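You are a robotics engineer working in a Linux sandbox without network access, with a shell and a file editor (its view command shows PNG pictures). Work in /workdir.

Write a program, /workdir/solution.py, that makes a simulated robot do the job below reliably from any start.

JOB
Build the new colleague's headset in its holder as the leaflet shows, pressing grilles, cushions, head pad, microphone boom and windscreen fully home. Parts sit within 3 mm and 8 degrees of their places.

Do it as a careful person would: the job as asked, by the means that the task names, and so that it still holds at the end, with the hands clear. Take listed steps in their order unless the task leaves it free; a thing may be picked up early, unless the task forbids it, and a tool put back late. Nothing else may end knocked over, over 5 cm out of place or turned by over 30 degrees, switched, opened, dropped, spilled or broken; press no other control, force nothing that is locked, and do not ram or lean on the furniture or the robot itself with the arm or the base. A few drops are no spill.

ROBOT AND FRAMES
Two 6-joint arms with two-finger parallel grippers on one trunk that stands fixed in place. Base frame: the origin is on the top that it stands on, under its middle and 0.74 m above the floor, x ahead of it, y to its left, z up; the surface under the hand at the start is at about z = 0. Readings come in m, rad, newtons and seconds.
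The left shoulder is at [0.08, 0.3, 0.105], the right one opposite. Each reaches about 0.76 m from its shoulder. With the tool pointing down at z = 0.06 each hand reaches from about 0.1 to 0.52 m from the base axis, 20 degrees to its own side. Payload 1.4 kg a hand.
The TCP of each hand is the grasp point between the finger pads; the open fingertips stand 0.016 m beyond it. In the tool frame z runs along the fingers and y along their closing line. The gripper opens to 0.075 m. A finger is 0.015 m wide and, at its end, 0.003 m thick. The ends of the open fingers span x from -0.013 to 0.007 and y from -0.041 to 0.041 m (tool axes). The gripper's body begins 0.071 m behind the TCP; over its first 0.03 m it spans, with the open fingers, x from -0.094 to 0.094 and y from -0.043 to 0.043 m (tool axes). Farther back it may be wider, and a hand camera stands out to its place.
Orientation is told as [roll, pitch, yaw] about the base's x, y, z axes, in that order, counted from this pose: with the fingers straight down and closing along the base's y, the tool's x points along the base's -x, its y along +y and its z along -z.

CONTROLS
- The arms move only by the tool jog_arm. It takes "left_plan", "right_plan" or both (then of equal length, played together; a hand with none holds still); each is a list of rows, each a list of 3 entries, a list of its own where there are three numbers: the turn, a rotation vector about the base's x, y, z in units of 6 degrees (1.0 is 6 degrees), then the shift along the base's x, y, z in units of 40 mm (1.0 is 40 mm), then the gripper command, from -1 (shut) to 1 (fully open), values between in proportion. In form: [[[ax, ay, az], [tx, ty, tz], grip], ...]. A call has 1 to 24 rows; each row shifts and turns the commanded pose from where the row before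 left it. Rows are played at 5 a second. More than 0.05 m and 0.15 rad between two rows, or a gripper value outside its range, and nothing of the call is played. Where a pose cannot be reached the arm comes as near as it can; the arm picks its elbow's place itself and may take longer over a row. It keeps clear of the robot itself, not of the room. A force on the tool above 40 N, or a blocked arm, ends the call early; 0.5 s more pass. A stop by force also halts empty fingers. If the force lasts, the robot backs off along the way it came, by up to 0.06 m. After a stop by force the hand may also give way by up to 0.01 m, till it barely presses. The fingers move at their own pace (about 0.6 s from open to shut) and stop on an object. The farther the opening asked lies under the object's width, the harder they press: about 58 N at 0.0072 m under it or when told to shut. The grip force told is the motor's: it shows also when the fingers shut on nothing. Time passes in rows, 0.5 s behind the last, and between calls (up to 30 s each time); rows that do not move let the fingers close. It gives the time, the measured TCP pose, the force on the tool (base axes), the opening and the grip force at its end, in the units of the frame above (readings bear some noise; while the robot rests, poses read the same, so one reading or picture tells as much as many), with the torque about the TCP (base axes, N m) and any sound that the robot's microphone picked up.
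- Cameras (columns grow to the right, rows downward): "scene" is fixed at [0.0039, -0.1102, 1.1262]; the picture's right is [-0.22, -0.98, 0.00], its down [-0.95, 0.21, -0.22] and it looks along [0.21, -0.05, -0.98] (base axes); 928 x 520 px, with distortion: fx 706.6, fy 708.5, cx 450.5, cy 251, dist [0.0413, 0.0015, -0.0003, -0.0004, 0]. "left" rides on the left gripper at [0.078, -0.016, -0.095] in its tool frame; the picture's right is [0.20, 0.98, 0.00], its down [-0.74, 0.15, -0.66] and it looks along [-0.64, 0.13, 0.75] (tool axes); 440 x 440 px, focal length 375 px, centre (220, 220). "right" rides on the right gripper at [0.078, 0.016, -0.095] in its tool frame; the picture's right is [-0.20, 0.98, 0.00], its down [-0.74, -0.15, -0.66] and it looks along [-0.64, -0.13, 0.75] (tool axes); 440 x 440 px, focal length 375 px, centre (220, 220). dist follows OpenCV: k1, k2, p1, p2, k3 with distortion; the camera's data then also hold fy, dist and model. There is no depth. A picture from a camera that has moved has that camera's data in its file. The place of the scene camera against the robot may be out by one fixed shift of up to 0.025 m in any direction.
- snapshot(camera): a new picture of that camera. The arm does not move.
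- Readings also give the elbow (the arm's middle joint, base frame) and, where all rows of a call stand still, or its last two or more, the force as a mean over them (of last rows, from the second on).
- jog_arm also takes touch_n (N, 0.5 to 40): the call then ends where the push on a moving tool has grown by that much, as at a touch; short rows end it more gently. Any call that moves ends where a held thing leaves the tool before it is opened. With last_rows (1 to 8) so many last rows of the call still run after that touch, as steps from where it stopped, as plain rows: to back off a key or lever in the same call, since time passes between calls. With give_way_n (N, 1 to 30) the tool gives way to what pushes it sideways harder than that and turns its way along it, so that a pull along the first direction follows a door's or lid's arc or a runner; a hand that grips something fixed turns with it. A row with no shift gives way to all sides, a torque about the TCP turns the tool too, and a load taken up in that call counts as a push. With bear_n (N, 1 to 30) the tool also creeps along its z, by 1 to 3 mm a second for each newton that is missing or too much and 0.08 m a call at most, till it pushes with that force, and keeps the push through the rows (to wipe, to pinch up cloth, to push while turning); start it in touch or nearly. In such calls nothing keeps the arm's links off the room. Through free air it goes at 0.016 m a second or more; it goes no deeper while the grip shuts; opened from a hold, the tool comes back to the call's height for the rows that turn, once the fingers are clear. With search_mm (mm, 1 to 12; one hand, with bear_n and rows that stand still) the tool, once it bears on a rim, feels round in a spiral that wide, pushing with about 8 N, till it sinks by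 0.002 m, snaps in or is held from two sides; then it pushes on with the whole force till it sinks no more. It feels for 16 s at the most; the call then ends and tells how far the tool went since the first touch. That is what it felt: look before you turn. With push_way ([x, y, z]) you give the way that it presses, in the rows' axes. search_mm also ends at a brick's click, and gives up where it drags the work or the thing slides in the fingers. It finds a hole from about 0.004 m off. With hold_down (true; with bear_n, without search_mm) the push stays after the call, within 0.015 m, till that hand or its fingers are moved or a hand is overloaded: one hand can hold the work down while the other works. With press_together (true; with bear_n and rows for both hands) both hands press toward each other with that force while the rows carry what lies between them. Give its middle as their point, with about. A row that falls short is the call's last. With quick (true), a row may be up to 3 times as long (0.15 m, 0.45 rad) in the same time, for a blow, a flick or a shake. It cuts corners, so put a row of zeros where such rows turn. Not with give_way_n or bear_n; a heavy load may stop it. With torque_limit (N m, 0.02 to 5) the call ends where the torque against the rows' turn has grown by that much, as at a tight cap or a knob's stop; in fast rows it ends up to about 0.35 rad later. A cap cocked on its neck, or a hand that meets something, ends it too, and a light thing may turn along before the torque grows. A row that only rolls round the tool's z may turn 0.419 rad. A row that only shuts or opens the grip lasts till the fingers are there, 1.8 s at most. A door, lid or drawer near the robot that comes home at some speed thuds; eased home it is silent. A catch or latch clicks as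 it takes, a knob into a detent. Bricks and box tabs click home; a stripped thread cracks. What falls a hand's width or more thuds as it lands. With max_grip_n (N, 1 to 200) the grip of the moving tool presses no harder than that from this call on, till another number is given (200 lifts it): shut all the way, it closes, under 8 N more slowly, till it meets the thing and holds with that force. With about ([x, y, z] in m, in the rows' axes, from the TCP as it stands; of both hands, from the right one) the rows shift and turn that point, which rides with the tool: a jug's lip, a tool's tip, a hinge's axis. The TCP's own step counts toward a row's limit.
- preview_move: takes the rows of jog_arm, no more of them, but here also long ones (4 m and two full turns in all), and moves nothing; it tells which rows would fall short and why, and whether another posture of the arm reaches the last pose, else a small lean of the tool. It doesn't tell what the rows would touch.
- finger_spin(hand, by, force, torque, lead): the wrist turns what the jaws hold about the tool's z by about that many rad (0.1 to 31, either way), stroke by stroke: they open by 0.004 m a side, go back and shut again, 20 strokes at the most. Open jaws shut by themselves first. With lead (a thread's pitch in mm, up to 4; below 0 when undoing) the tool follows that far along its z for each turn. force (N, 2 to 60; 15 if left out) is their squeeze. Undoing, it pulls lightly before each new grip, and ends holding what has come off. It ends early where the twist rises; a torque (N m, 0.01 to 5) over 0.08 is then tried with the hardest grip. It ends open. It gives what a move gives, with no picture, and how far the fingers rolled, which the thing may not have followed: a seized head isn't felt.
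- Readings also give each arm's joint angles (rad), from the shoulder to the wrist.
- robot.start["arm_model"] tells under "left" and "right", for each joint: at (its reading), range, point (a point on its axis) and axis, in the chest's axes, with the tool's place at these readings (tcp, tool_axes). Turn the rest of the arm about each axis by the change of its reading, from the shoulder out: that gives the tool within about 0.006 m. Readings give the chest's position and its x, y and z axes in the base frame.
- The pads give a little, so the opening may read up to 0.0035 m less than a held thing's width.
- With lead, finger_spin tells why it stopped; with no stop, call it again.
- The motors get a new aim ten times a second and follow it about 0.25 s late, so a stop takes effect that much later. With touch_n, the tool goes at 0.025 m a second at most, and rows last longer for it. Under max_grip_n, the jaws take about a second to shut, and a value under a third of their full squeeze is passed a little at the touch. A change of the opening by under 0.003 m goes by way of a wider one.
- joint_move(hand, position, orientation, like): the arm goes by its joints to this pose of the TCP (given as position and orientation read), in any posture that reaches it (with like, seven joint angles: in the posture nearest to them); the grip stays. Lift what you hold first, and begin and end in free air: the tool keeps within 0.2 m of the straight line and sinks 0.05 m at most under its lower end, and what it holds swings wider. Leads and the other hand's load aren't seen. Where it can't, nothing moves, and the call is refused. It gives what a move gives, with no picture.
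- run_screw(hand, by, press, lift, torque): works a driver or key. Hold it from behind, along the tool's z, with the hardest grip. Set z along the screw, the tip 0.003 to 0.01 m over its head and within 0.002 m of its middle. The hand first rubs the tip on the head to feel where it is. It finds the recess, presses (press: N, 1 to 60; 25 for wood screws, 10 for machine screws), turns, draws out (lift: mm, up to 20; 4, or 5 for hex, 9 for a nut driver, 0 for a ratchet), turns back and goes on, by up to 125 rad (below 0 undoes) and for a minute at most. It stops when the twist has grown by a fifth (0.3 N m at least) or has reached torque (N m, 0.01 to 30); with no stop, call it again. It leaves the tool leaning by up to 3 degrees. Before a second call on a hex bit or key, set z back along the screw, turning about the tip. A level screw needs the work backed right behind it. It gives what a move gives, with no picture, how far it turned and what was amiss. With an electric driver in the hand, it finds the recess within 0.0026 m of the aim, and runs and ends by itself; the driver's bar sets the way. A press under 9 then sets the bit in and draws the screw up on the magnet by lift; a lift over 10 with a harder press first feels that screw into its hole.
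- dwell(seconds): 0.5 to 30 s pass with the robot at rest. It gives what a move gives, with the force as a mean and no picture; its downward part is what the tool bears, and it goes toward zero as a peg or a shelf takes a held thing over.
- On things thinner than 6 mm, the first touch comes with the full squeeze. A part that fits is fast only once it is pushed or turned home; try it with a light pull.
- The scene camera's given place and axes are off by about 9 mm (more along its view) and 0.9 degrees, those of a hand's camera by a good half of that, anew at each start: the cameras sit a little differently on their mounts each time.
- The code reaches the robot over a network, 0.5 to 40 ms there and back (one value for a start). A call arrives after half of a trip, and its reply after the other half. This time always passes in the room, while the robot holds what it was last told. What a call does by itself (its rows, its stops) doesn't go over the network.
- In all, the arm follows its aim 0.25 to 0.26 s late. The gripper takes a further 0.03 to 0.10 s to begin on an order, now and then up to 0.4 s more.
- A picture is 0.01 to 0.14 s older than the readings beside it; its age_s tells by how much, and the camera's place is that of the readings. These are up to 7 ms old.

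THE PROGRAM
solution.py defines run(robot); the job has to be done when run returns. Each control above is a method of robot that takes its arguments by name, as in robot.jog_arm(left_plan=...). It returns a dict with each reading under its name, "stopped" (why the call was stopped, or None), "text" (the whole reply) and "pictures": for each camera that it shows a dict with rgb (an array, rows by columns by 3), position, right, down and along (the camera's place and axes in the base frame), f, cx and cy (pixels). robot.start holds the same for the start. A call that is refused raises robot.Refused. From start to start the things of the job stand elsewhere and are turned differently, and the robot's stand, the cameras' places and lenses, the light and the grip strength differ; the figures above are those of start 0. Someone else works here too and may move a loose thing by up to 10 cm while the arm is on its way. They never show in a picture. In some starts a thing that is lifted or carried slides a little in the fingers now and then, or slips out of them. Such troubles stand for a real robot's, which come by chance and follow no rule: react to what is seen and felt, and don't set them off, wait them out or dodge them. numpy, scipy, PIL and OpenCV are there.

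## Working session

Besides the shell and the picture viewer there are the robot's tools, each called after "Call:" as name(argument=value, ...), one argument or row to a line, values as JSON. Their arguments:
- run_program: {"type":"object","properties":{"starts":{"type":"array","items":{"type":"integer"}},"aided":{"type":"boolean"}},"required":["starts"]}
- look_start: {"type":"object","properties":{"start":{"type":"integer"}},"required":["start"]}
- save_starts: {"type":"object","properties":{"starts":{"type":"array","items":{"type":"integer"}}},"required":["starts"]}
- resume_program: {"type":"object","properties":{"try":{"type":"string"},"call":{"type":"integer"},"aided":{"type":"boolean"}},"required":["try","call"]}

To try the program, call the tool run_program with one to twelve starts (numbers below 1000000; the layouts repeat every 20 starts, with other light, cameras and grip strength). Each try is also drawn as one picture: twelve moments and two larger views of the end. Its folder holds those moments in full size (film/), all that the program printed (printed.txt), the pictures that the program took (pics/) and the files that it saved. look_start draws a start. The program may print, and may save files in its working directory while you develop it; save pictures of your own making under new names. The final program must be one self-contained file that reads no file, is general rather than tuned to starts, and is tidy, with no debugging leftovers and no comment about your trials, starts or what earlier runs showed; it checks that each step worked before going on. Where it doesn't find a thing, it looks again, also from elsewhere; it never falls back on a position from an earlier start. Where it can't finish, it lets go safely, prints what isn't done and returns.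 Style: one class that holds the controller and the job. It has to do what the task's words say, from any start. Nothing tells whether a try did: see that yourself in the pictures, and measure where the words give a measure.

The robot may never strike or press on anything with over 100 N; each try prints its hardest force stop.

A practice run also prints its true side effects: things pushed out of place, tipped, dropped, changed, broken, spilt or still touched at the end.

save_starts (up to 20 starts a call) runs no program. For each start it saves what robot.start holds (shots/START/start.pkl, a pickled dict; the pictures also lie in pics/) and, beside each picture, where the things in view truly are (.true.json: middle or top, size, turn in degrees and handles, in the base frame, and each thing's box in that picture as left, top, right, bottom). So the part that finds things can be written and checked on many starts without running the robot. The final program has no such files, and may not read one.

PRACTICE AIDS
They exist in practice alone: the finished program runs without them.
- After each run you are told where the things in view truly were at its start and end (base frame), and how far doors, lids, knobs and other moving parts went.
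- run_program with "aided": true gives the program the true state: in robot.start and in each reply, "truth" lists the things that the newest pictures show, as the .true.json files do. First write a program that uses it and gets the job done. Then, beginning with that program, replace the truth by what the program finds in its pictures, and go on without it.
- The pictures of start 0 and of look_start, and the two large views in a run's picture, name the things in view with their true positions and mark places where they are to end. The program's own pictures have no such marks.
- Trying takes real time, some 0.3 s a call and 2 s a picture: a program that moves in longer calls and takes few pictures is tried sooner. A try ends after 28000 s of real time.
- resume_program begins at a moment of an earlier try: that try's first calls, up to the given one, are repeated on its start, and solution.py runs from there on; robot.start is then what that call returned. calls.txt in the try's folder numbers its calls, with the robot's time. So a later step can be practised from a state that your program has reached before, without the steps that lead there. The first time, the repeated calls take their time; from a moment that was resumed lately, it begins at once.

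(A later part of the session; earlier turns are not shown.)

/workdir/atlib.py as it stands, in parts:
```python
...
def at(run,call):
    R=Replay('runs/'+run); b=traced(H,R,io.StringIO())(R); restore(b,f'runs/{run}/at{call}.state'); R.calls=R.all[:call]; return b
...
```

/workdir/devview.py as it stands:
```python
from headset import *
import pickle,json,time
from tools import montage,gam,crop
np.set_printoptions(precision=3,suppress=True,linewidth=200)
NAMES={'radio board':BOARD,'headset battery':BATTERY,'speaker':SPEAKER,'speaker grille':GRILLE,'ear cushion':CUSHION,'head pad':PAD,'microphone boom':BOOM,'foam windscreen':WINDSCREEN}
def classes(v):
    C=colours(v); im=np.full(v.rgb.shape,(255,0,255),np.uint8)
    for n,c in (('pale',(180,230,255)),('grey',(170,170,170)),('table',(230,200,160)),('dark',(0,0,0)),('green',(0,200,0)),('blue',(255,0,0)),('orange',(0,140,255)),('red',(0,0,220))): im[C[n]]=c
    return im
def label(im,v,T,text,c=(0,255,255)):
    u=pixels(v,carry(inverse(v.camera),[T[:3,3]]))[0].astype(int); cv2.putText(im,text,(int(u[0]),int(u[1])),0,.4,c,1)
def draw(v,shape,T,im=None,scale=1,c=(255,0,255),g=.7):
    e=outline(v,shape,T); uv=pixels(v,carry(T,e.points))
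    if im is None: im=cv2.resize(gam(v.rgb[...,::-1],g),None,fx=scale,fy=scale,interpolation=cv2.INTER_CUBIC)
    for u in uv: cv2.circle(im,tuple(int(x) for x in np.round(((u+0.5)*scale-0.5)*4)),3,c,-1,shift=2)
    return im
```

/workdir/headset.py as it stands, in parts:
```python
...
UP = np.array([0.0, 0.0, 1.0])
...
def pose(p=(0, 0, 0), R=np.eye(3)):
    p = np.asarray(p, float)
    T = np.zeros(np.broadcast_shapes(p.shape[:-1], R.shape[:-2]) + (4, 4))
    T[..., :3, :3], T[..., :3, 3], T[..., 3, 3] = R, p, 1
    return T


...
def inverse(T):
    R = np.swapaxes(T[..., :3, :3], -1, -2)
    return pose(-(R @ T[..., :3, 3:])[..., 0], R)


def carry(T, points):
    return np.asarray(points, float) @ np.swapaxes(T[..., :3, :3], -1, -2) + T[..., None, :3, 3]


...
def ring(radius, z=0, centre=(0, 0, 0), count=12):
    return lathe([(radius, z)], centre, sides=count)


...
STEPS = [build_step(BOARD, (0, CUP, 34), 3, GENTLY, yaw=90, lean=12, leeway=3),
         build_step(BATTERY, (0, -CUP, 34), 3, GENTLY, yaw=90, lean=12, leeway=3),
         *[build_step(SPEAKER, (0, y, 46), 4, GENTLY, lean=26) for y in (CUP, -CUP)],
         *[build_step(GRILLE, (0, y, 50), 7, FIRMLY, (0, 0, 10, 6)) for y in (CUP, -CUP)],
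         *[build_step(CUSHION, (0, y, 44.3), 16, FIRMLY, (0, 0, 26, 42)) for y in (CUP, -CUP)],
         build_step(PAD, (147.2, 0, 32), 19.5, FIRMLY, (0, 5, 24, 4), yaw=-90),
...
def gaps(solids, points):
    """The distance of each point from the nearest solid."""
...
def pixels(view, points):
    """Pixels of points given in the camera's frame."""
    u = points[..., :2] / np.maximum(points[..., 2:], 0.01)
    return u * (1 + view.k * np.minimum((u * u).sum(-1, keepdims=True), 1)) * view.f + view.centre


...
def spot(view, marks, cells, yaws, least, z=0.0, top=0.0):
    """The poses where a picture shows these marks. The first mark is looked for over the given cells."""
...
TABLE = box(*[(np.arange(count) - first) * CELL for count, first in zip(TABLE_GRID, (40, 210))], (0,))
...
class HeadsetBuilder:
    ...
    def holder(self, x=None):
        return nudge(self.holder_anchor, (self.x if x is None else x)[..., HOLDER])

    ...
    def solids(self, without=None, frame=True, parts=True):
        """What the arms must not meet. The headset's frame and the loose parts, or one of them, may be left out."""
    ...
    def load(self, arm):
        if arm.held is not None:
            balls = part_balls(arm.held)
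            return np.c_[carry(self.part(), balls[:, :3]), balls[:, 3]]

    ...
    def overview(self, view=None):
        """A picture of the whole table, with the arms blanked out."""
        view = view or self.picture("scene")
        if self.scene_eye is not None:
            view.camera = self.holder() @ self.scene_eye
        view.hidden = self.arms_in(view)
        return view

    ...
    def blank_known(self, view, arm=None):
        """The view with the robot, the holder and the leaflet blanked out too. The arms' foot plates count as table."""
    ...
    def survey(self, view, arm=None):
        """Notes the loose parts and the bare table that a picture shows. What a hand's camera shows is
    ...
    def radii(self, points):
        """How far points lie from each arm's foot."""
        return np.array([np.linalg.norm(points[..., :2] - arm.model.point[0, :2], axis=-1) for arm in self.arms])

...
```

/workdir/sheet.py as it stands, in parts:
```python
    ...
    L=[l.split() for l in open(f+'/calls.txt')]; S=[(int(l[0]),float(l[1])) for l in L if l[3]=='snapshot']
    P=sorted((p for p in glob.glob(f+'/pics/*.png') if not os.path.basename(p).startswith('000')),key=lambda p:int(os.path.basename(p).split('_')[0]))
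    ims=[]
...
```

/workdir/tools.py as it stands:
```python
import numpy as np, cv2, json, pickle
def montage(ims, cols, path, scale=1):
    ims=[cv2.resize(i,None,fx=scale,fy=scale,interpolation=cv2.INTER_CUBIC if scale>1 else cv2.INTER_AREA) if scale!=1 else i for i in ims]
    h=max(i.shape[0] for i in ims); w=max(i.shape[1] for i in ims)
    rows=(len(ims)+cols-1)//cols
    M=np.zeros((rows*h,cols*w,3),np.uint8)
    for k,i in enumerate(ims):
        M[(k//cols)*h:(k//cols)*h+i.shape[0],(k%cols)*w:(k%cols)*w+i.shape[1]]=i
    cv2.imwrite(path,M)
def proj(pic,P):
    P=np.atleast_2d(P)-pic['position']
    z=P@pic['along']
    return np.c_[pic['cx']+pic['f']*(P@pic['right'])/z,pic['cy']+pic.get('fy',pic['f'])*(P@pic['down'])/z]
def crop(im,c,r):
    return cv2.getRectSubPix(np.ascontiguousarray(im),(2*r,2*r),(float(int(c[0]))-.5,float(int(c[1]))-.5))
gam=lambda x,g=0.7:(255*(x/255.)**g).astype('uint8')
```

```bash
cd /workdir && sed -n 1195,1262p solution.py; echo ...; sed -n 1360,1392p solution.py; echo ...; sed -n 1429,1487p solution.py; echo ...; sed -n 1713,1730p solution.py; sed -n 1853,1890p solution.py; grep -n "LOOKOUT\|SEARCH\|^CELLS\|^TABLE" solution.py | head
```

```text
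    def picture(self, camera):
        reply = self.robot.snapshot(camera=camera)
        self.listen(reply)
        return view_of(reply["pictures"][camera])

    def overview(self, view=None):
        """A picture of the whole table, with the arms blanked out."""
        view = view or self.picture("scene")
        if self.scene_eye is not None:
            view.camera = self.holder() @ self.scene_eye
        view.hidden = self.arms_in(view)
        return view

    def look(self, arm):
        """A picture from a hand, with its own fingers blanked out."""
        view = self.picture(arm.name)
        self.blank_fingers(arm, view)
        return view

    def blank_fingers(self, arm, view):
        view.camera = self.camera(arm, self.x)
        view.hidden = grown(paint(view, finger_shape(self.width(arm)), inverse(self.eye(arm, self.x))), 3)

    def outlooks(self, arm, point, span, yaws=np.radians(ANY_TURN[::2]), floor=0.04):
        """Tool poses from which the camera sees a point, and their cost: low for a steep, free view from span away."""
        R = (spun(2, yaws)[:, None] @ spun(1, np.radians([20, 0, -20, -40, -60])) @ DOWN).reshape(-1, 1, 4, 4)
        spans, ray = span * np.array([0.8, 1, 1.3, 1.7, 2.2]), np.array([0, -0.17, 0.985])
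        T = (pose(point) @ R @ pose(-carry(arm.eye, np.outer(spans, ray)))).reshape(-1, 4, 4)
        cameras, solids = T @ arm.eye, self.solids()
        sight = np.linspace(cameras[:, :3, 3], point, 12, axis=1)[:, :-2]
        links, radii = link_balls(forward(arm.model, self.solve(arm, T)[0]).points)
        own = np.linalg.norm(sight[:, :, None] - links[:, None, :8], axis=-1) - radii[:8]
        others = np.linalg.norm(sight[:, :, None] - self.other(arm).parked[0], axis=-1) - self.other(arm).parked[1]
        covered = np.min([own.min(2), others.min(2), gaps(solids, sight)], 0).min(1) < 0.003
        cost = self.rate(arm, T, OPEN, solids, floor, self.load(arm), 0.014) + 3 * (1 + cameras[:, 2, :3] @ ray)
        cost += 3 * covered + 2 * abs(np.log(distance(cameras, pose(point)) / span)) + 0.1 * self.effort(arm, T)
        return T, cost + self.random.uniform(0, 0.2, len(T))

    def look_from(self, arm, poses, cost):
        """A picture from the cheapest of these tool poses that the arm gets to, or None."""
        for best in cost.argsort()[:4]:
            if np.isfinite(cost[best]) and self.travel(arm, poses[best]):
                return self.look(arm)

    def arms_in(self, view, arm=None):
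        """Where a picture shows the arms. arm is the one whose camera took it."""
        mask = np.zeros(view.hidden.shape, np.uint8)
        for other in self.arms:
            q = self.joints(other)
            centres, radii = arm_balls(other.model, other.side, q + self.bend(other, q, self.x))
            for centre, radius in list(zip(carry(inverse(view.camera), centres), radii))[:7 if other is arm else None]:
                if centre[2] > 0.06:
                    u, v = np.clip(pixels(view, centre), -3000, 3000)
                    cv2.circle(mask, (int(u), int(v)), int(0.8 * radius * view.f[0] / centre[2]), 1, -1)
        return mask > 0

    def blank_known(self, view, arm=None):
        """The view with the robot, the holder and the leaflet blanked out too. The arms' foot plates count as table."""
        back, masks = inverse(view.camera), dict(colours(view))
        shape = PLATE_SHAPE + self.assembly() + ([] if self.leaflet is None else placed(LEAFLET_SHAPE, self.leaflet))
        known = paint(view, placed(shape, self.holder()) + [piece(lathe([(50, 0), (50, 60)]), None, 1)], back) > 0
        plates = [piece(box(*np.outer(FOOT_PLATE, (-0.5, 0.5))) + a.model.point[0] * (1, 1, 0) / MM, None, 1)
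                  for a in self.arms]
        plates = (paint(view, plates, back) > 0) & masks["dark"]
        masks.update({"table": masks["table"] | plates, "not dark": masks["not dark"] | plates,
                      "dark": masks["dark"] & ~plates})
        hidden = view.hidden | known | (arm is not None and self.arms_in(view, arm))
        return Record(**{**vars(view), "colours": masks, "hidden": hidden})
...
    def survey(self, view, arm=None):
        """Notes the loose parts and the bare table that a picture shows. What a hand's camera shows is
        checked by its outline; what the scene camera shows stays a hint, as do blobs that may be a fallen part."""
        view = self.blank_known(view, arm)
        table, fixtures, found = shows(view, "table", TABLE), self.solids(parts=False), []
        seen = ~np.isnan(table) & (np.linalg.norm(TABLE - view.camera[:3, 3], axis=1) < (0.55 if arm else 1.8))
        seen &= gaps(fixtures, TABLE + 0.008 * UP) > 0.004
        self.bare |= seen & (table == 1)
        lower = 0.1 * self.odds if arm else np.where(table == 1, np.minimum(self.odds, 0.1), self.odds)
        self.odds = np.where(seen, lower, self.odds)
        cells = TABLE[seen]
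        for kind in self.wanted():
            for T, score in spot_parts(view, kind, cells, 0.15 if arm else 0.4)[:4]:
                if arm is None:
                    found.append(Record(kind=kind, pose=T, score=score, sure=False))
                else:
                    due = score > 0.9 and kind is STEPS[len(self.mounted)].kind
                    found += sightings(view, kind, T, score, 0.25 if due else 0.35)
            if kind.name in self.dropped:
                for T, _ in spot_blobs(view, kind, cells):
                    score = 0.3 * np.exp(-distance(T, self.dropped[kind.name]) / 0.15)
                    found.append(Record(kind=kind, pose=T, score=score, sure=False))
        self.strike_off([p for p in self.loose if (arm or not p.sure)
                         and (shows(view, "table", carry(p.pose, ring(8, 2) * MM)) == 1).all()])
        found, kept = [p for p in found if gaps(fixtures, p.pose[:3, 3] * (1, 1, 0) + 0.012 * UP) > 0.0065], []
        for p in sorted(sorted(found, key=lambda p: -p.score) + self.loose, key=lambda p: not p.sure):
            if not any(distance(p.pose, o.pose) < 0.022 and (o.sure or o.kind is p.kind) for o in kept):
                kept.append(p)
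        self.loose = kept

    def wanted(self):
        return [kind for kind in KINDS if any(s.kind is kind for s in STEPS[len(self.mounted):])]

...
    def glance(self, point, span):
        """Surveys the table around a point with the hand that sees it best."""
        choices = [(arm, *self.outlooks(arm, point, span)) for arm in self.arms]
        for arm, poses, cost in sorted(choices, key=lambda choice: choice[2].min() + 0.5 * (not choice[0].calibrated)):
            self.prepare(arm)
            arm.grip = OPEN
            view = self.look_from(arm, poses, cost)
            if view is not None:
                self.survey(view, arm)
                return

    def prepare(self, arm):
        if not arm.calibrated and not self.calibrate(arm):
            raise RuntimeError(f"the {arm.name} hand's camera doesn't find the holder")

    def find(self, kind):
        """The loose parts of a kind. Follows the hints and searches the table by turns.
        The more often a part was tried in vain, the longer it looks for another one first."""
        followed = []
        for turn_number in range(70):
            known = [p for p in self.loose if p.kind is kind
                     and min(sum(distance(p.pose, T) < 0.02 for T in self.tried), 12) <= turn_number + 2]
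            if any(p.sure for p in known):
                return [p for p in known if p.sure]
            if known and 3 * len(followed) < 2 * (turn_number + 1):
                hint = max(known, key=lambda p: p.score * 0.3 ** sum(distance(p.pose, T) < 0.04 for T in followed))
                followed.append(hint.pose)
                self.glance(hint.pose[:3, 3], 0.2)
                if kind.name in self.dropped and not any(p.sure for p in self.nearby(kind, hint.pose, 0.04)):
                    self.rummage(kind, hint.pose, 0.1)
                self.strike_off([p for p in self.nearby(kind, hint.pose, 0.03) if not p.sure])
            else:
                self.search()
        raise RuntimeError(f"no {kind.name} was found within reach")

    def nearby(self, kind, T, reach):
        return [p for p in self.loose if p.kind is kind and np.hypot(*(p.pose - T)[:2, 3]) < reach]

    def strike_off(self, parts):
        self.loose = [p for p in self.loose if not any(p is part for part in parts)]

    def search(self):
        """Looks at the whole table anew, and then closely where a part most likely lies unseen."""
        self.survey(self.overview())
        bare = cv2.erode(self.bare.reshape(TABLE_GRID).astype(np.uint8), np.ones((5, 5), np.uint8))
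        table = cv2.fillConvexPoly(np.zeros(TABLE_GRID), cv2.convexHull(cv2.findNonZero(bare)), 1).ravel()
        x, y, _ = carry(inverse(self.holder()), TABLE).T
        likely = (table > 0) & (TABLE[:, 0] > -0.05) & ((x < 0.19) | (abs(y) > 0.2))
        free = (abs(self.radii(TABLE).min(0) - 0.415) < 0.36) & (gaps(self.solids(), TABLE + 0.01 * UP) > 0.005)
        odds = self.odds * np.where(likely, 1, 0.01) * free
        point = TABLE[(cv2.blur(odds.reshape(TABLE_GRID), (31, 31)).ravel() * odds ** 0.25).argmax()]
        self.odds[np.linalg.norm(TABLE - point, axis=1) < 0.05] *= 0.3
        self.glance(point, 0.27)

    def miss(self, kind, point):
        """Notes that a part lies somewhere around this point."""
        self.odds += 10 * np.exp(-np.square((TABLE - point)[:, :2] / 0.09).sum(1))
        self.loose.append(Record(kind=kind, pose=flat(*point[:2], 0, kind.rest), score=1.0, sure=False))

...
    def still_there(self, arm, part):
        """Looks whether a part still lies where it was seen, if only half in view. If so, it is the part at hand."""
        kind, view = part.kind, self.look(arm)
        self.strike_off(self.nearby(kind, part.pose, 0.015))
        self.survey(view, arm)
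        near = [p for p in self.nearby(kind, part.pose, 0.04) if p.sure]
        if not near:
            found = fit_part(self.blank_known(view, arm), kind, part.pose)
            near = [Record(kind=kind, pose=laid_flat(view, found.pose, kind.rest), score=found.score, sure=True)]
            if min(found.support, found.shown, likeness(view, kind, near[0].pose)) < 0.3:
                arm.barred.append(self.joints(arm))
                self.miss(kind, part.pose[:3, 3])
                return False
            self.loose += near
        self.part_anchor = near[0].pose
        self.forget(PART, spread((0.005, 0.005, 0.0002), (0.002, 0.002, 0.1)))
        return distance(near[0].pose, part.pose) < 0.015

    def fetch(self, step, noise):
        """Does the next thing that it takes to get a step's part into a hand. Gives the arm once that is done."""
        kind, parts = step.kind, self.find(step.kind)
        if kind.name in self.dropped:
            parts = self.rummage(kind, min(parts, key=lambda p: lies_flat(kind, p.pose)).pose, 0.035)[:1]
            if not parts:
                return None
            if not lies_flat(kind, parts[0].pose):
                self.salvage(parts[0])
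                return None
        onward = np.array([self.reach_seat(arm, step).min(1) for arm in self.arms])
        onward += self.random.uniform(0, noise, onward.shape)
        plan = min((self.plan(part, onward) for part in parts), key=lambda plan: plan.cost)
        self.tried.append(plan.part.pose)
        if not np.isfinite(plan.cost):
            self.drag(plan.part)
        elif self.pick(plan.arm, plan.part, plan.grip):
            if plan.place is None:
                return plan.arm
            self.put_down(plan.arm, [plan.place, *self.free_places(kind, plan.arm, self.solids())])
        return None

    # ------------------------------------------------------------ building

    def see_work(self, arm):
        """Looks at the held part and at the headset in one picture."""
        view = self.look(arm)
        return self.see_held(arm, view) and self.see_holder(arm, view)

    def aim_at(self, step, seat, back):
        """The tool's pose with the held part this far before its seat."""
        return self.holder() @ shifted(seat, -step.way * back) @ inverse(self.part())

    def nose(self, step):
        """The held part's leading end in the tool's frame."""
        return carry(self.part(), [step.kind.nose])[0]

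    def off_seat(self, arm, step):
819:LOOKOUTS = np.array([PARKED, [-1.6, -0.2, 1.6, 1.25, np.pi / 2, -1.9], [0.2, -0.4, 1.5, 1.5, 1.75, -1.9]])
831:TABLE_GRID = (260, 420)
832:TABLE = box(*[(np.arange(count) - first) * CELL for count, first in zip(TABLE_GRID, (40, 210))], (0,))
1405:        for posture in LOOKOUTS:
```

```bash
cd /workdir && sed -n 556,577p solution.py; sed -n 685,723p solution.py; awk '$4=="snapshot" && $2>280 && $2<990' runs/058_start144/calls.txt | wc -l; ls runs/058_start144/pics/*scene.png | wc -l
```

```text
def spot(view, marks, cells, yaws, least, z=0.0, top=0.0):
    """The poses where a picture shows these marks. The first mark is looked for over the given cells."""
    colour, points = marks[0]
    key = points.mean(0) * MM
    cells = cells[shows(view, "thing" if len(yaws) == 1 else colour, cells + (z + key[2]) * UP + (
        points[0] * MM - key) * (len(yaws) == 1)) == 1]
    places = (cells[:, None] - carry(spun(2, yaws), [key * (1, 1, 0)])[:, 0] + z * UP).reshape(-1, 3)
    places = np.c_[places, np.tile(yaws, len(cells))]
    return peaks(places, match(view, marks, places, least, top=top), 0.035)


def spot_parts(view, kind, cells, least):
    long = kind.size[0] > 2 * kind.size[1]
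    if long:
        cells = cells[np.nansum(shows(view, "table", cells[:, None] + ring(32, count=4) * MM), 1) >= 2]
    return spot(view, kind.marks, cells, kind.yaws if long else np.zeros(1), least, kind.rest, kind.size[2] - kind.rest)


# ---------------------------------------------------------------- fitting outlines

AROUND = np.r_[[(0, 0, 0)], ring(3.5, count=6)] * MM

def fit_part(view, kind, T):
    """Fits a part that was spotted at T, whichever way it is turned. Its score also asks for table around it."""
    def tried(start):
        found = free_fit(view, kind.shape, start, spread((0.006, 0.006, 0.004), (0.03, 0.03, 0.3)),
                         0.004 * view.f[0] / distance(view.camera, T))
        body = paint(view, kind.shape, found.pose) > 0
        around = grown(body, 4) & ~grown(body, 2) & ~view.hidden
        table, apart = (colours(view)[colour][around].sum() / (around.sum() + 1)
                        for colour in ("table", "not " + kind.marks[0][0]))
        found.score = found.support * apart * (1 + table) / 2 * (found.count + 8) / (found.count + 20)
        found.shown = np.isfinite(shows(view, "table", carry(view.camera @ found.pose, part_balls(kind)[:, :3]))).mean()
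        found.shown *= (body & ~view.hidden).sum() / (body.sum() + 1)
        return found

    fits = [tried(T @ spun(2, yaw)) for yaw in ([0] if kind.size[0] > 2 * kind.size[1] else kind.yaws)]
    best = max(fits, key=lambda f: f.score)
    if 0.12 < best.support < 0.55:
        fits += map(tried, shifted(laid_flat(view, best.pose, kind.rest), 2 * AROUND))
    return max(fits, key=lambda f: f.score)


def sightings(view, kind, T, score, least):
    """Lists a part that was spotted at T with this score, if its outline or its colours bear that out. It is sure
    if most of it is in view, it shows its main colour and its outline scores over least; else it is a hint."""
    found, (colour, points) = fit_part(view, kind, T), kind.marks[0]
    if found.score * found.shown < 0.2 and score * found.shown < 0.65:
        return []
    T = laid_flat(view, found.pose, kind.rest)
    coloured = np.nansum(shows(view, colour, carry(T, points * MM))) > len(points) / 4
    sure = found.score > least and found.shown > 0.6 and coloured
    return [Record(kind=kind, pose=T, sure=sure, score=found.score if sure else max(found.score, score * found.shown))]


# ---------------------------------------------------------------- parts that lie anyhow

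def spot_blobs(view, kind, cells):
    marks = [(kind.tint, ring(min(0.3 * kind.size[1] / MM, 7), 8)), ("table", ring(kind.size[0] / 2 / MM + 14))]
    return spot(view, marks, cells, [0], 0.4)

141
70
```

```bash
cd /workdir && python3 - <<'EOF'
import glob,os,json
from tools import *
f='runs/058_start144'
L=[l.split() for l in open(f+'/calls.txt')]; S=[(int(l[0]),float(l[1])) for l in L if l[3]=='snapshot']
P=sorted((p for p in glob.glob(f+'/pics/*.png') if not os.path.basename(p).startswith('000')),key=lambda p:int(os.path.basename(p).split('_')[0]))
sel=[(k,t,p) for (k,t),p in zip(S,P) if 245<=t<=990]
sc=[x for x in sel if 'scene' in x[2]]; print(len(sc),sc[0],sc[-1]); print(sel[-8:]); print(sel[:3])
ims=[]
for k,t,p in [sc[0],sc[5],sc[20],sc[-1]]:
    im=cv2.imread(p); cv2.putText(im,'%d %.0f'%(k,t),(3,14),0,.5,(0,255,0),1); ims.append(im)
montage(ims,2,'v/a.png')
for k,t,p in sel:
    if 'scene' in p: continue
    j=json.load(open(p.replace('.png','.json')))
    pos,al=np.array(j['position']),np.array(j['along']); 
    print(k,int(t),p[-9:-4],(pos-al*pos[2]/al[2]).round(2)[:2],end=' | ')
EOF
```

```text
68 (217, 283.1, 'runs/058_start144/pics/249_scene.png') (584, 965.8, 'runs/058_start144/pics/617_scene.png')
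[(579, 959.1, 'runs/058_start144/pics/612_left.png'), (580, 959.2, 'runs/058_start144/pics/613_scene.png'), (583, 965.1, 'runs/058_start144/pics/616_left.png'), (584, 965.8, 'runs/058_start144/pics/617_scene.png'), (591, 981.3, 'runs/058_start144/pics/624_right.png'), (594, 984.9, 'runs/058_start144/pics/627_right.png'), (596, 986.7, 'runs/058_start144/pics/629_right.png'), (598, 987.9, 'runs/058_start144/pics/631_right.png')]
[(175, 245.6, 'runs/058_start144/pics/204_right.png'), (179, 249.5, 'runs/058_start144/pics/209_right.png'), (181, 250.9, 'runs/058_start144/pics/211_right.png')]
175 245 right [ 0.29 -0.1 ] | 179 249 right [ 0.29 -0.09] | 181 250 right [ 0.3  -0.06] | 184 253 right [ 0.29 -0.27] | 186 255 right [ 0.28 -0.28] | 188 256 right [ 0.27 -0.29] | 192 260 right [ 0.27 -0.29] | 194 262 right [ 0.26 -0.29] | 196 263 right [ 0.26 -0.29] | 199 267 right [ 0.29 -0.27] | 202 272 right [0.27 0.03] | 204 273 right [0.27 0.03] | 206 275 right [0.27 0.03] | 208 276 right [0.27 0.03] | 210 278 right [0.27 0.02] | 214 281 right [0.27 0.03] | 216 283 right [0.27 0.06] | 224 300 _left [ 0.15 -0.5 ] | 231 316 right [ 0.75 -0.28] | 236 325 right [-0.12  0.91] | 241 335 right [ 0.33 -0.5 ] | 248 348 _left [0.5  0.35] | 253 356 _left [0.72 0.17] | 261 375 right [-0.04 -0.14] | 269 393 _left [0.3  0.39] | 275 402 right [ 0.67 -0.61] | 279 406 right [ 0.89 -0.98] | 285 415 _left [0.71 0.46] | 291 425 right [ 0.13 -0.63] | 299 444 _left [-0.02  0.15] | 307 464 right [ 0.44 -0.19] | 313 476 _left [-0.02  0.41] | 320 491 right [ 0.25 -0.16] | 327 505 _left [0.45 0.21] | 333 514 right [ 0.49 -0.78] | 337 518 right [ 1.07 -0.55] | 344 532 _left [-0.12 -0.76] | 348 539 _left [0.4  0.47] | 355 553 right [ 0.26 -0.65] | 359 558 right [ 0.49 -0.43] | 367 575 _left [-0.04  0.46] | 372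 584 _left [0.26 0.22] | 377 595 _left [-0.09 -0.68] | 384 610 right [ 0.01 -0.65] | 391 622 _left [0.41 0.06] | 395 628 _left [0.8  0.39] | 402 640 right [0.11 0.01] | 408 664 right [-0.32  0.39] | 416 685 _left [-0.15 -0.7 ] | 423 701 right [ 0.22 -0.43] | 428 711 right [ 0.83 -0.3 ] | 434 721 _left [0.09 0.65] | 438 727 _left [0.39 0.62] | 442 731 _left [0.25 0.72] | 446 736 _left [0.61 0.62] | 450 740 _left [0.59 0.98] | 454 747 _left [0.19 0.75] | 458 754 _left [0.75 0.87] | 462 761 _left [0.07 0.81] | 466 766 _left [0.37 0.85] | 470 771 _left [0.   0.67] | 474 777 _left [0.77 1.03] | 478 784 _left [0.11 0.56] | 483 791 _left [0.98 0.29] | 487 796 _left [0.64 0.61] | 492 803 _left [-0.    0.82] | 497 814 _left [0.37 0.63] | 501 821 _left [0.47 0.9 ] | 505 825 _left [0.94 0.62] | 509 829 _left [ 0.93 -0.05] | 515 840 right [-0.19 -0.97] | 520 848 right [-0.01 -0.45] | 527 862 _left [0.29 0.55] | 534 878 right [-0.08  0.78] | 540 893 right [ 0.08 -0.95] | 544 899 right [ 0.24 -0.73] | 548 903 right [-0.03 -0.7 ] | 553 914 right [ 0.53 -0.82] | 557 918 right [ 0.13 -0.91] | 561 922 right [ 0.33 -0.9 ] | 565 927 right [ 1.   -0.87] | 571 941 right [-0.19 -0.04] | 579 959 _left [-0.25  0.86] | 583 965 _left [-0.17  0.57] | 591 981 right [ 0.33 -0.01] | 594 984 right [0.26 0.05] | 596 986 right [0.25 0.06] | 598 987 right [0.24 0.06] | 
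```

View /workdir/v/a.png

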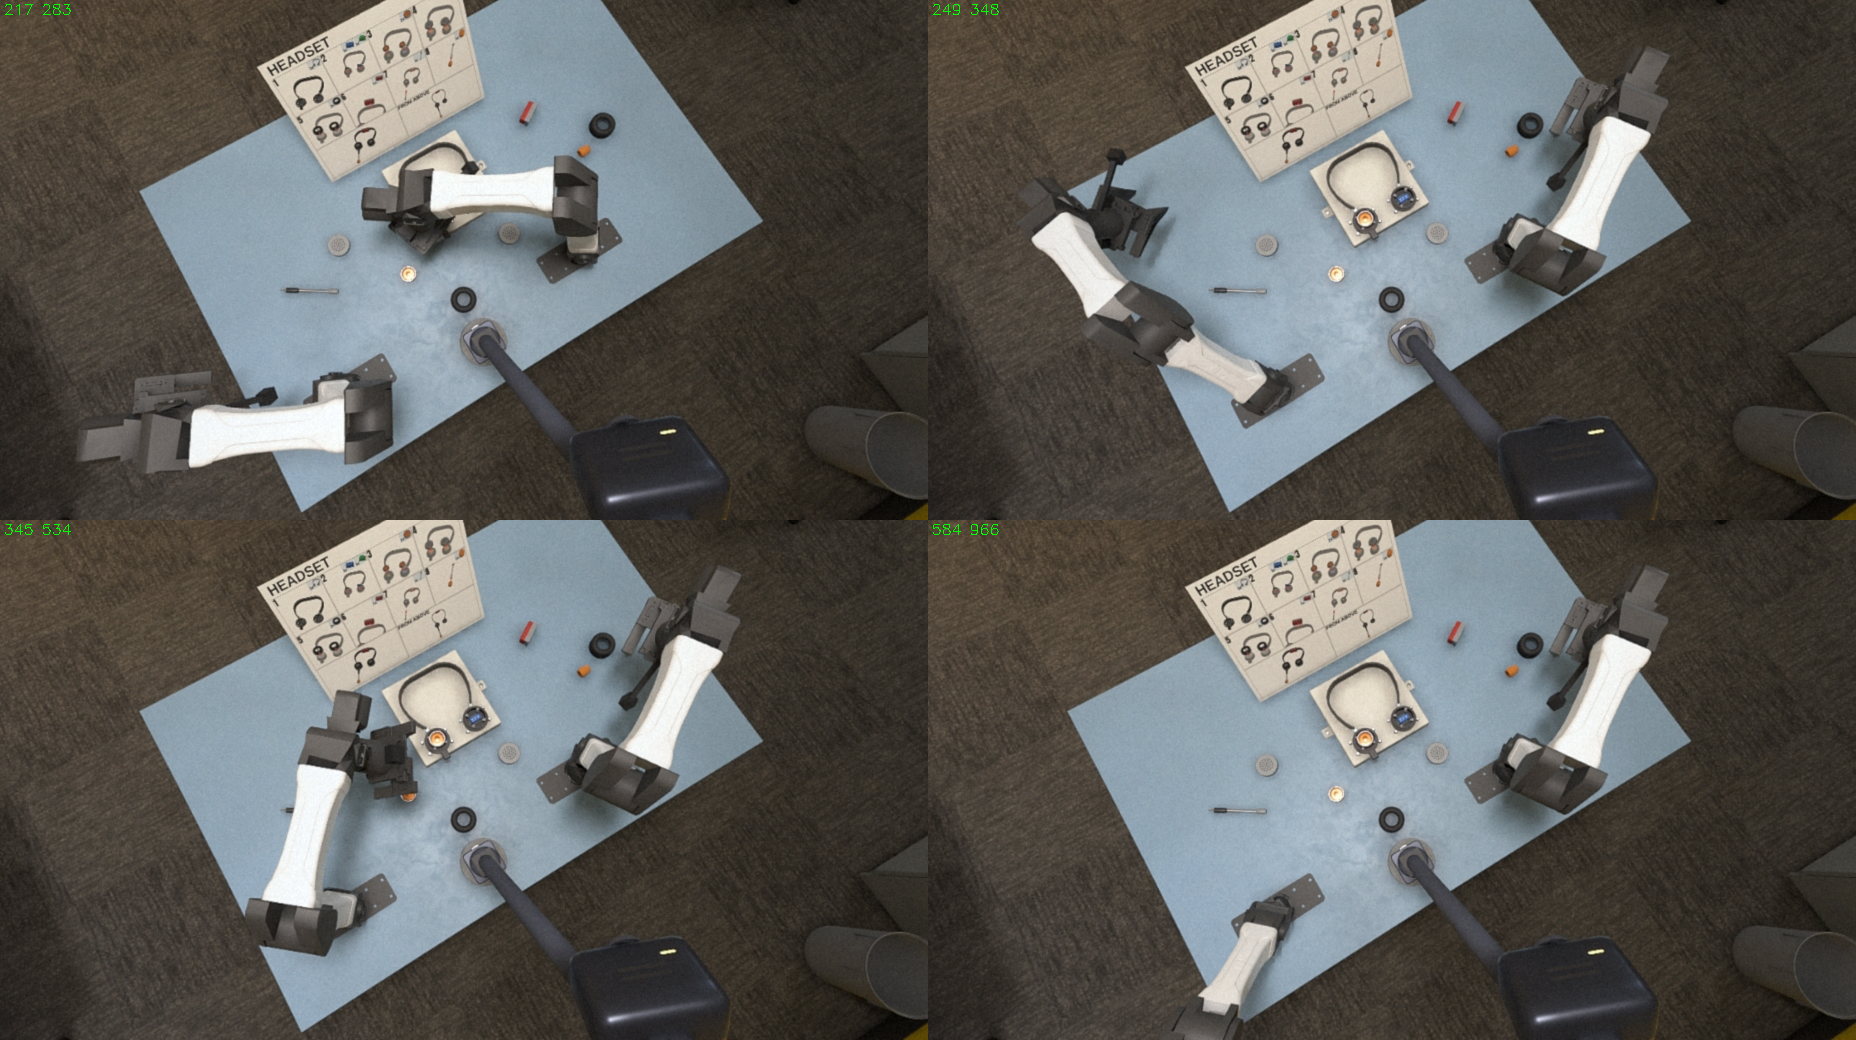

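```bash
cd /workdir && sed -n 488,555p solution.py; grep -n -A6 '^SPEAKER = \|^GRILLE = ' solution.py; sed -n 826,834p solution.py; sed -n 1402,1428p solution.py; cat shim.py | head -30; cat mkstate.py | head -30; cat atlib.py | head -30
```

```text
def colours(view):
    """Masks of the colours in a picture, judged against the bluish table around each pixel."""
    if view.colours is None:
        r, g, b = np.log(cv2.GaussianBlur(view.rgb, (0, 0), 0.7) + 6).transpose(2, 0, 1)
        mix = np.dstack([r - b, g - (r + b) / 2, (r + g + b) / 3])
        some = mix[::4, ::4][mix[::4, ::4, 2] >= min(3.9, mix[::4, ::4, 2].max())]
        table = np.median(some[some[:, 0] <= np.percentile(some[:, 0], 15)], 0)
        small = cv2.resize(mix - table, None, fx=0.25, fy=0.25, interpolation=cv2.INTER_AREA).astype(np.float32)
        around = np.zeros_like(small)
        for tolerance in (0.12, 0.07, 0.07, 0.07):
            weight = (abs(small - around) < (tolerance, 0.07, 0.7)).all(2).astype(np.float32)
            near, far = ([cv2.GaussianBlur(v, (0, 0), blur) for v in (small * weight[..., None], weight)]
                         for blur in (4, 15))
            around = (near[0] + 0.05 * far[0]) / (near[1] + 0.05 * far[1] + 1e-5)[..., None]
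        warm, green, light = (mix - table - cv2.resize(around, mix.shape[1::-1])).transpose(2, 0, 1)
        masks = {"table": (abs(warm) < 0.11) & (abs(green) < 0.08) & (light > -0.7),
                 "green": green > 0.15, "blue": warm < -0.2, "dark": light < -0.4,
                 "orange": (warm > 0.65) & (green > -0.12 - 0.1 * warm),
                 "red": (warm > 0.5) & (green < -0.12 - 0.1 * warm),
                 "grey": (warm > 0.11) & (warm < 0.55) & (abs(green) < 0.12) & (abs(light + 0.1) < 0.5),
                 "pale": (warm > 0.15) & (warm < 0.75) & (abs(green) < 0.12) & (light > -0.55)}
        masks["thing"], masks["plain"] = ~masks["table"], ~grown(~masks["blue"], 2)
        masks["blue"], masks["by red"] = ~grown(~grown(masks["blue"], 3), 3), masks["thing"] & grown(masks["red"], 60)
        view.colours = {**masks, **{"not " + k: ~v for k, v in masks.items()},
                        **{"near " + k: grown(masks[k], 1) for k in ("dark", "thing")}}
    return view.colours


def shows(view, colour, points):
    """For points in the base frame: 1 where the picture has this colour, 0 where not, NaN where it can't tell."""
    seen = (points - view.camera[:3, 3]) @ view.camera[:3, :3]
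    uv = np.round(pixels(view, seen)).astype(int)
    u, v = np.moveaxis(np.clip(uv, 0, np.array(view.hidden.shape[::-1]) - 1), -1, 0)
    blind = (u != uv[..., 0]) | (v != uv[..., 1]) | (seen[..., 2] < 0.03) | view.hidden[v, u]
    return np.where(blind, np.nan, colours(view)[colour][v, u])


def match(view, marks, places, least, unseen=0.5, top=0.0):
    """How well a picture shows marks at places (rows of x, y, z, yaw); what falls under least gets 0.
    What should lie around a thing is, behind it, looked for over its top."""
    score, live, eye = np.ones(len(places)), np.arange(len(places)), view.camera[:3, 3]
    for colour, points in marks:
        x, y, z, yaw = places[live].T[..., None]
        c, s, (px, py, pz) = np.cos(yaw), np.sin(yaw), points.T * MM
        px, py = c * px - s * py, s * px + c * py
        if top and colour.startswith(("table", "not")):
            pz = np.where(px * (x - eye[0]) + py * (y - eye[1]) > 0, top, pz)
        seen = shows(view, colour, np.stack([x + px, y + py, z + pz], -1))
        share = np.nan_to_num(seen, nan=unseen).mean(1)
        score[live] *= np.nan_to_num(seen, nan=0.85).mean(1) ** 2 if colour == "table" else share
        live = live[score[live] >= least]
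    return score * (score >= least)


def peaks(places, score, radius):
    """The separate best places, each as the mean of the nearly as good ones around it, with its score."""
    places, score, found = places[score > 0], score[score > 0], []
    while len(score):
        best = score.argmax()
        off = places - places[best]
        off[:, 3] = (off[:, 3] + np.pi) % (2 * np.pi) - np.pi
        near = np.hypot(*off[:, :2].T) < radius
        x, y, z, yaw = places[best] + off[near & (score > 0.9 * score[best]) & (abs(off[:, 3]) < 0.4)].mean(0)
        found.append((flat(x, y, yaw, z), score[best]))
        places, score = places[~near], score[~near]
    return found


278:SPEAKER = part_kind(
279-    "speaker", (36, 36, 11),
280-    [piece(lathe([(18, .9), (18, 9.3), (17.5, 11)]), "any", 1),
281-     piece(ring(15.6, 11.2, count=48), "orange", 2, (UP, 0.1)),
282-     piece(ring(17.2, count=48), "any", 2, (-UP, 0.1))],
283-    [("orange", np.r_[ring(6, 11), ring(12, 11)]), ("not orange", ring(20, 11)), ("table", ring(31))],
284-    (0, 0, 10), 36, spins=ANY_TURN)
285:GRILLE = part_kind(
286-    "grille", (51, 51, 10), grille_shape(),
287-    [("grey", ring(20, 10)), ("table", ring(37)), ("thing", ring(8, 10)), ("not orange", ring(8, 10))],
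288-    (0, 0, 7.5), 51, range(0, 60, 15), ANY_TURN)
289-CUSHION = part_kind(
290-    "cushion", (58, 58, 26),
291-    [piece(lathe([(28.7, 0), (29, 4), (29, 18), (28.3, 22), (25.7, 25), (22, 26)]), "dark", 1),
OFFSET, SAG, WANDER, BACKLASH, MOUNT = np.arange(30).reshape(5, 6)
HOLDER, PART = 60 + np.arange(12).reshape(2, 6)
ARM_DOUBT = np.r_[[25] * 6, [0, 20, 20, 50, 50, 50], [2.5] * 6, [2.5, 1, 1, 1.3, 1.5, 1.5], [5] * 3, [10] * 3] * 1e-3

CELL = 0.004
TABLE_GRID = (260, 420)
TABLE = box(*[(np.arange(count) - first) * CELL for count, first in zip(TABLE_GRID, (40, 210))], (0,))


    def get_bearings(self):
        """Draws the arms back till the holder is found, calibrates the arm that is to build and looks around."""
        scenes, seen = [self.overview(view_of(self.reading["pictures"]["scene"]))], None
        for posture in LOOKOUTS:
            for arm in self.arms:
                q = self.joints(arm)
                self.follow(arm, [q, np.r_[min(q[0] - 0.4, (q[0] + posture[0]) / 2), q[1:]], posture])
            scenes.insert(0, self.overview())
            for scene in scenes:
                seen = self.find_holder(scene) if seen is None else seen
            for arm in self.arms:
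                if self.holder_anchor is None:
                    self.find_holder(self.look(arm))
            if self.holder_anchor is not None:
                break
        else:
            raise RuntimeError("the holder wasn't found")
        arm = self.arms[self.radii(self.holder()[:3, 3]).argmin()]
        self.prepare(arm)
        self.find_leaflet(arm)
        self.scene_eye = inverse(self.holder()) @ scenes[0].camera if seen is None else inverse(seen)
        for scene in scenes[::-1]:
            scene.camera = self.holder() @ self.scene_eye
            self.survey(scene)

    # ------------------------------------------------------------ finding parts

import sys; sys.path.insert(0,'/workdir')
from devrun import *
def job(b):
    b.build()
def run(robot): go(robot,job)
"""python3 mkstate.py RUN call...: replays a try with the code it ran and saves the builder's state before the call after these."""
import sys,io,os,importlib.util
folder='/workdir/runs/'+sys.argv[1]; calls=sorted(map(int,sys.argv[2:]))
spec=importlib.util.spec_from_file_location('headset',folder+'/headset_used.py'); H=importlib.util.module_from_spec(spec); sys.modules['headset']=H; spec.loader.exec_module(H)
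from devrun import *
class R2(Replay):
    def __getattr__(s,name):
        f=Replay.__getattr__(s,name)
        def g(**kw):
            if len(s.calls) in calls: dump(s.b,folder+'/at%d'%len(s.calls))
            if len(s.calls)>=calls[-1]: raise SystemExit
            return f(**kw)
        return g
R=R2(folder); os.chdir('/tmp'); R.b=traced(H,R,io.StringIO())(R)
R.b.build()
if len(R.calls) in calls: dump(R.b,folder+'/at%d'%len(R.calls))
from devrun import *
from devview import *
import headset as H, io, os
def at(run,call):
    R=Replay('runs/'+run); b=traced(H,R,io.StringIO())(R); restore(b,f'runs/{run}/at{call}.state'); R.calls=R.all[:call]; return b
if __name__=='__main__':
    b=at('033_start29',68); arm=b.arms[0]
    v=b.look(arm); v=b.blank_known(v,arm)
    table = shows(v, "table", TABLE); seen=~np.isnan(table)
    sp=spot_parts(v,BATTERY,TABLE[seen],0.01); print([(T[:3,3],s) for T,s in sp])
    for T,s in sp[:2]:
        f=fit_part(v,BATTERY,T); print(f.support,f.score,f.shown,f.count)
    im=classes(v); im[v.hidden]//=2
    if os.path.exists('v/a.png'): os.remove('v/a.png')
    cv2.imwrite('v/a.png',np.hstack([gam(v.rgb.astype(np.uint8)[...,::-1].copy()),im]))
```

```bash
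cd /workdir && for s in 115 116 125; do echo "== $s"; grep -n -i "search\|find \|glance" runs/056_start$s/trace.txt | awk '{print}' | cut -c1-130 | head -0; done; head -5 runs/056_start115/trace.txt | cut -c1-200; for r in runs/05[678]_start*; do echo -n "$(basename $r):$(ls $r/pics/*scene.png | wc -l) "; done
```

```text
== 115
== 116
== 125
[3] > calibrate right
[6]   learn see_fingers ok sup 0.67 n 222 surp 2 [ 0.4  3.6 -1.9  7.7  0.3 -6.9]
[6]   learn see_holder NO sup 0.08 n 1108 surp 0 [  3.1   2.5  -3.1 -15.2   4.7  -7.2]
[6]   learn see_holder WIDE 0.06 sup 0.73 n 1039 surp 3 [  5.9  20.9  18.1 -49.3 -12.6  -5.8]
[9]   learn see_fingers WIDE 0.62 sup 0.62 n 214 surp 0 [-0.1 -0.  -0.   1.4  2.8 -0.8]
056_start112:3 056_start113:12 056_start114:4 056_start115:26 056_start116:28 056_start117:6 056_start118:3 056_start119:2 056_start124:2 056_start125:16 057_start126:5 057_start127:3 057_start128:3 057_start129:3 057_start130:2 057_start131:6 057_start132:2 057_start133:2 057_start134:6 057_start135:2 058_start136:2 058_start137:2 058_start138:2 058_start139:2 058_start140:3 058_start141:2 058_start142:2 058_start143:5 058_start144:70 058_start145:3 
```

```bash
cd /workdir; grep -n -A22 "    def solids" solution.py; cat tr.sh; for s in 113 115 116 125; do echo "== $s"; grep -n "> search" runs/056_start$s/trace.txt | awk '{print $1}' | cut -d: -f2 | tr '\n' ' '; echo; grep "> carry_out" runs/056_start$s/trace.txt | cut -c1-40 | tr '\n' ' '; echo; done; cat ed.py
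```

```text
950:    def solids(self, without=None, frame=True, parts=True):
951-        """What the arms must not meet. The headset's frame and the loose parts, or one of them, may be left out."""
952-        found = TRUNK + [solid(flat(*arm.model.point[0, :2]), FOOT_PLATE * MM) for arm in self.arms]
953-        found += [part_solid(p.kind, p.pose) for p in self.loose if parts and p is not without and p.sure]
954-        if self.holder_anchor is not None:
955-            H = self.holder()
956-            found.append(solid(H @ pose((0.0668, 0, 0)), (0.205, 0.2, 0.06)))
957-            found += [solid(H @ pose((0.066, y, 0)), (0.03, 0.05, 0.016)) for y in (-0.1, 0.1)]
958-            found += [part_solid(s.kind, H @ s.seat) for s in self.mounted]
959-            if frame:
960-                found += [solid(H @ pose((0.063, 0, 0.041)), (0.185, 0.166, 0.022), 0.03),
961-                          solid(H @ pose((-0.036, CUP * MM, 0.037)), (0.022, 0.015, 0.014))]
962-            foot, width = (flat(0.2, 0), 0.7) if self.leaflet is None else (self.leaflet, 0.44)
963-            found.append(solid(H @ foot @ LEAFLET_FACE @ pose((0.08, 0, 0.14)), (0.17, width, 0.34)))
964-        return found
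965-
966-    def clearance(self, arm, q, opening, solids, floor, load=None):
967-        """For rows of joint readings, with the other arm parked: the least room (m) around the arm, its fingers
968-        and their load, and the height of the fingers and the load over the floor."""
969-        state = forward(arm.model, q + self.bend(arm, q, self.x))
970-        fingers, body = hand_balls(arm.side, opening)
971-        fingers = fingers if load is None else np.r_[fingers, load]
972-        hand = np.r_[fingers, body]
#!/bin/sh
# tr.sh RUN first last : compact trace
awk -v a=${2:-0} -v z=${3:-99999} '{n=substr($1,2)+0} n>=a&&n<=z' runs/$1/trace.txt | grep -v "learn see_held ok\|learn see_holder ok\|< glance\|< search\|> search\|STATE\|> line_up\|> push_home\|< line_up True\|> check" | sed 's/  */ /g; s/hand out of reach, approached as far as the arm can//' | cut -c1-150 | awk '/> glance/{g=g" "$1; next} {if(g!=""){print "glance" g; g=""} print} END{if(g!="")print "glance" g}'
== 113
[195] [201] [206] [213] [222] [230] [234] [241] [249] [259] 
[19] > carry_out radio board [105] > carry_out battery [154] > carry_out speaker [192] > carry_out speaker [304] > carry_out grille [331] > carry_out grille [373] > carry_out cushion [417] > carry_out cushion [457] > carry_out head pad [526] > carry_out microphone boom [644] > carry_out windscreen 
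== 115
[233] [237] [241] [257] [269] [340] [358] [371] [390] [411] [426] [441] [458] [469] [485] [501] [518] [530] [548] [565] [576] [596] [609] [628] 
[19] > carry_out radio board [156] > carry_out battery [195] > carry_out speaker [230] > carry_out speaker [300] > carry_out grille [334] > carry_out grille [678] > carry_out cushion [710] > carry_out cushion [781] > carry_out head pad [825] > carry_out microphone boom [902] > carry_out windscreen 
== 116
[129] [133] [139] [143] [214] [222] [227] [231] [235] [239] [246] [250] [255] [261] [269] [273] [287] [292] [296] [300] [308] [313] [318] [322] [327] [333] 
[19] > carry_out radio board [77] > carry_out battery [129] > carry_out speaker [214] > carry_out speaker [381] > carry_out grille [413] > carry_out grille [467] > carry_out cushion [507] > carry_out cushion [542] > carry_out head pad [589] > carry_out microphone boom [636] > carry_out windscreen 
== 125
[114] [118] [138] [143] [147] [151] [156] [162] [166] [170] [177] [182] [190] [198] 
[19] > carry_out radio board [114] > carry_out battery [263] > carry_out speaker [292] > carry_out speaker [403] > carry_out grille [435] > carry_out grille [474] > carry_out cushion [513] > carry_out cushion [573] > carry_out head pad [657] > carry_out microphone boom [704] > carry_out windscreen 
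import glob
def P(f): return glob.glob("/workdir/src/%s*"%f)[0]
def sub(f,a,b):
    s=open(P(f)).read(); assert s.count(a)==1,(f,s.count(a),a); open(P(f),'w').write(s.replace(a,b))
def span(f,a,b,new):
    s=open(P(f)).read(); i=s.index(a); j=s.index(b,i) if b else len(s); open(P(f),'w').write(s[:i]+new+s[j:])
```

```bash
cd /workdir && (timeout 280 python3 mkstate.py 056_start113 194 & timeout 280 python3 mkstate.py 056_start115 232 339 357; wait; timeout 200 python3 mkstate.py 056_start116 128 213 & timeout 200 python3 mkstate.py 056_start125 113 137; wait) 2>&1 | tail; ls runs/056_start11[356]/*.state runs/056_start125/*.state; sed -n '195p;233p;340p;358p' runs/056_start115/calls.txt; sed -n '129p;214p' runs/056_start116/calls.txt; sed -n '114p;138p' runs/056_start125/calls.txt;  sed -n '195p;196p' runs/056_start113/calls.txt
```

```text
state /workdir/runs/056_start113/at194 at call 194
state /workdir/runs/056_start115/at232 at call 232
state /workdir/runs/056_start115/at339 at call 339
state /workdir/runs/056_start115/at357 at call 357
state /workdir/runs/056_start125/at113 at call 113
state /workdir/runs/056_start125/at137 at call 137
state /workdir/runs/056_start116/at128 at call 128
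state /workdir/runs/056_start116/at213 at call 213
runs/056_start113/at194.state
runs/056_start113/s0_82.state
runs/056_start113/s10_718.state
runs/056_start113/s1_121.state
runs/056_start113/s2_172.state
runs/056_start113/s3_287.state
runs/056_start113/s4_318.state
runs/056_start113/s5_357.state
runs/056_start113/s6_393.state
runs/056_start113/s7_435.state
runs/056_start113/s8_502.state
runs/056_start113/s9_550.state
runs/056_start113/s9_585.state
runs/056_start115/at232.state
runs/056_start115/at339.state
runs/056_start115/at357.state
runs/056_start115/s0_104.state
runs/056_start115/s0_140.state
runs/056_start115/s0_35.state
runs/056_start115/s10_926.state
runs/056_start115/s1_174.state
runs/056_start115/s2_213.state
runs/056_start115/s3_287.state
runs/056_start115/s4_318.state
runs/056_start115/s5_657.state
runs/056_start115/s6_696.state
runs/056_start115/s7_765.state
runs/056_start115/s8_796.state
runs/056_start115/s9_848.state
runs/056_start116/at128.state
runs/056_start116/at213.state
runs/056_start116/s0_52.state
runs/056_start116/s10_656.state
runs/056_start116/s1_116.state
runs/056_start116/s2_182.state
runs/056_start116/s3_361.state
runs/056_start116/s4_399.state
runs/056_start116/s5_448.state
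runs/056_start116/s6_487.state
runs/056_start116/s7_521.state
runs/056_start116/s8_562.state
runs/056_start116/s9_603.state
runs/056_start125/at113.state
runs/056_start125/at137.state
runs/056_start125/s0_93.state
runs/056_start125/s10_771.state
runs/056_start125/s1_230.state
runs/056_start125/s2_279.state
runs/056_start125/s3_384.state
runs/056_start125/s4_417.state
runs/056_start125/s5_458.state
runs/056_start125/s6_497.state
runs/056_start125/s7_540.state
runs/056_start125/s8_625.state
runs/056_start125/s9_675.state
195 229.4 s snapshot
233 268.2 s snapshot
340 418.5 s snapshot
358 462.8 s snapshot
129 184.3 s snapshot
214 302.3 s snapshot
114 165.1 s snapshot
138 213.6 s snapshot
195 223.9 s snapshot
196 224.4 s snapshot
```

```bash
cd /workdir && cat > isl.py <<'EOF'
from atlib import *
import time
ims=[]
ISL=[("thing", ring(4, 6, count=6)), ("table", ring(42))]
for run,c in [('056_start113',194),('056_start115',232),('056_start115',339),('056_start116',128),('056_start116',213),('056_start125',113)]:
    b=at(run,c); v=b.overview(); b.survey(v); t=time.time(); w=b.blank_known(v)
    x,y,_=carry(inverse(b.holder()),TABLE).T
    free=(abs(b.radii(TABLE).min(0)-0.415)<0.36)&(gaps(b.solids(),TABLE+0.01*UP)>0.005)
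    sp=spot(w,ISL,TABLE[free],np.zeros(1),0.5,0,0.01)
    im=gam(v.rgb.astype(np.uint8)[...,::-1].copy()); im[w.hidden]//=2
    px=lambda p:tuple(int(a) for a in pixels(v,carry(inverse(v.camera),[p])[0]))
    for p in b.loose: cv2.circle(im,px(p.pose[:3,3]),14 if p.sure else 9,(0,255,0) if p.sure else (0,255,255),1); cv2.putText(im,p.kind.name[:4],px(p.pose[:3,3]),0,.4,(0,0,0),1)
    for T,s in sp: cv2.circle(im,px(T[:3,3]),20,(0,0,255),2); cv2.putText(im,'%.2f'%s,(px(T[:3,3])[0]+20,px(T[:3,3])[1]),0,.45,(0,0,255),1)
    cv2.putText(im,'%s %s'%(run,STEPS[len(b.mounted)].kind.name),(3,14),0,.5,(0,255,0),1)
    print(run,c,len(sp),round(time.time()-t,2)); ims.append(im)
montage(ims,2,'v/a.png')
EOF
python3 isl.py 2>&1 | tail
```

```text
  File "/workdir/isl.py", line 6, in <module>
    b=at(run,c); v=b.overview(); b.survey(v); t=time.time(); w=b.blank_known(v)
                   ~~~~~~~~~~^^
  File "/workdir/headset.py", line 1202, in overview
    view = view or self.picture("scene")
                   ~~~~~~~~~~~~^^^^^^^^^
  File "/workdir/headset.py", line 1198, in picture
    return view_of(reply["pictures"][camera])
                   ~~~~~~~~~~~~~~~~~^^^^^^^^
KeyError: 'scene'
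```

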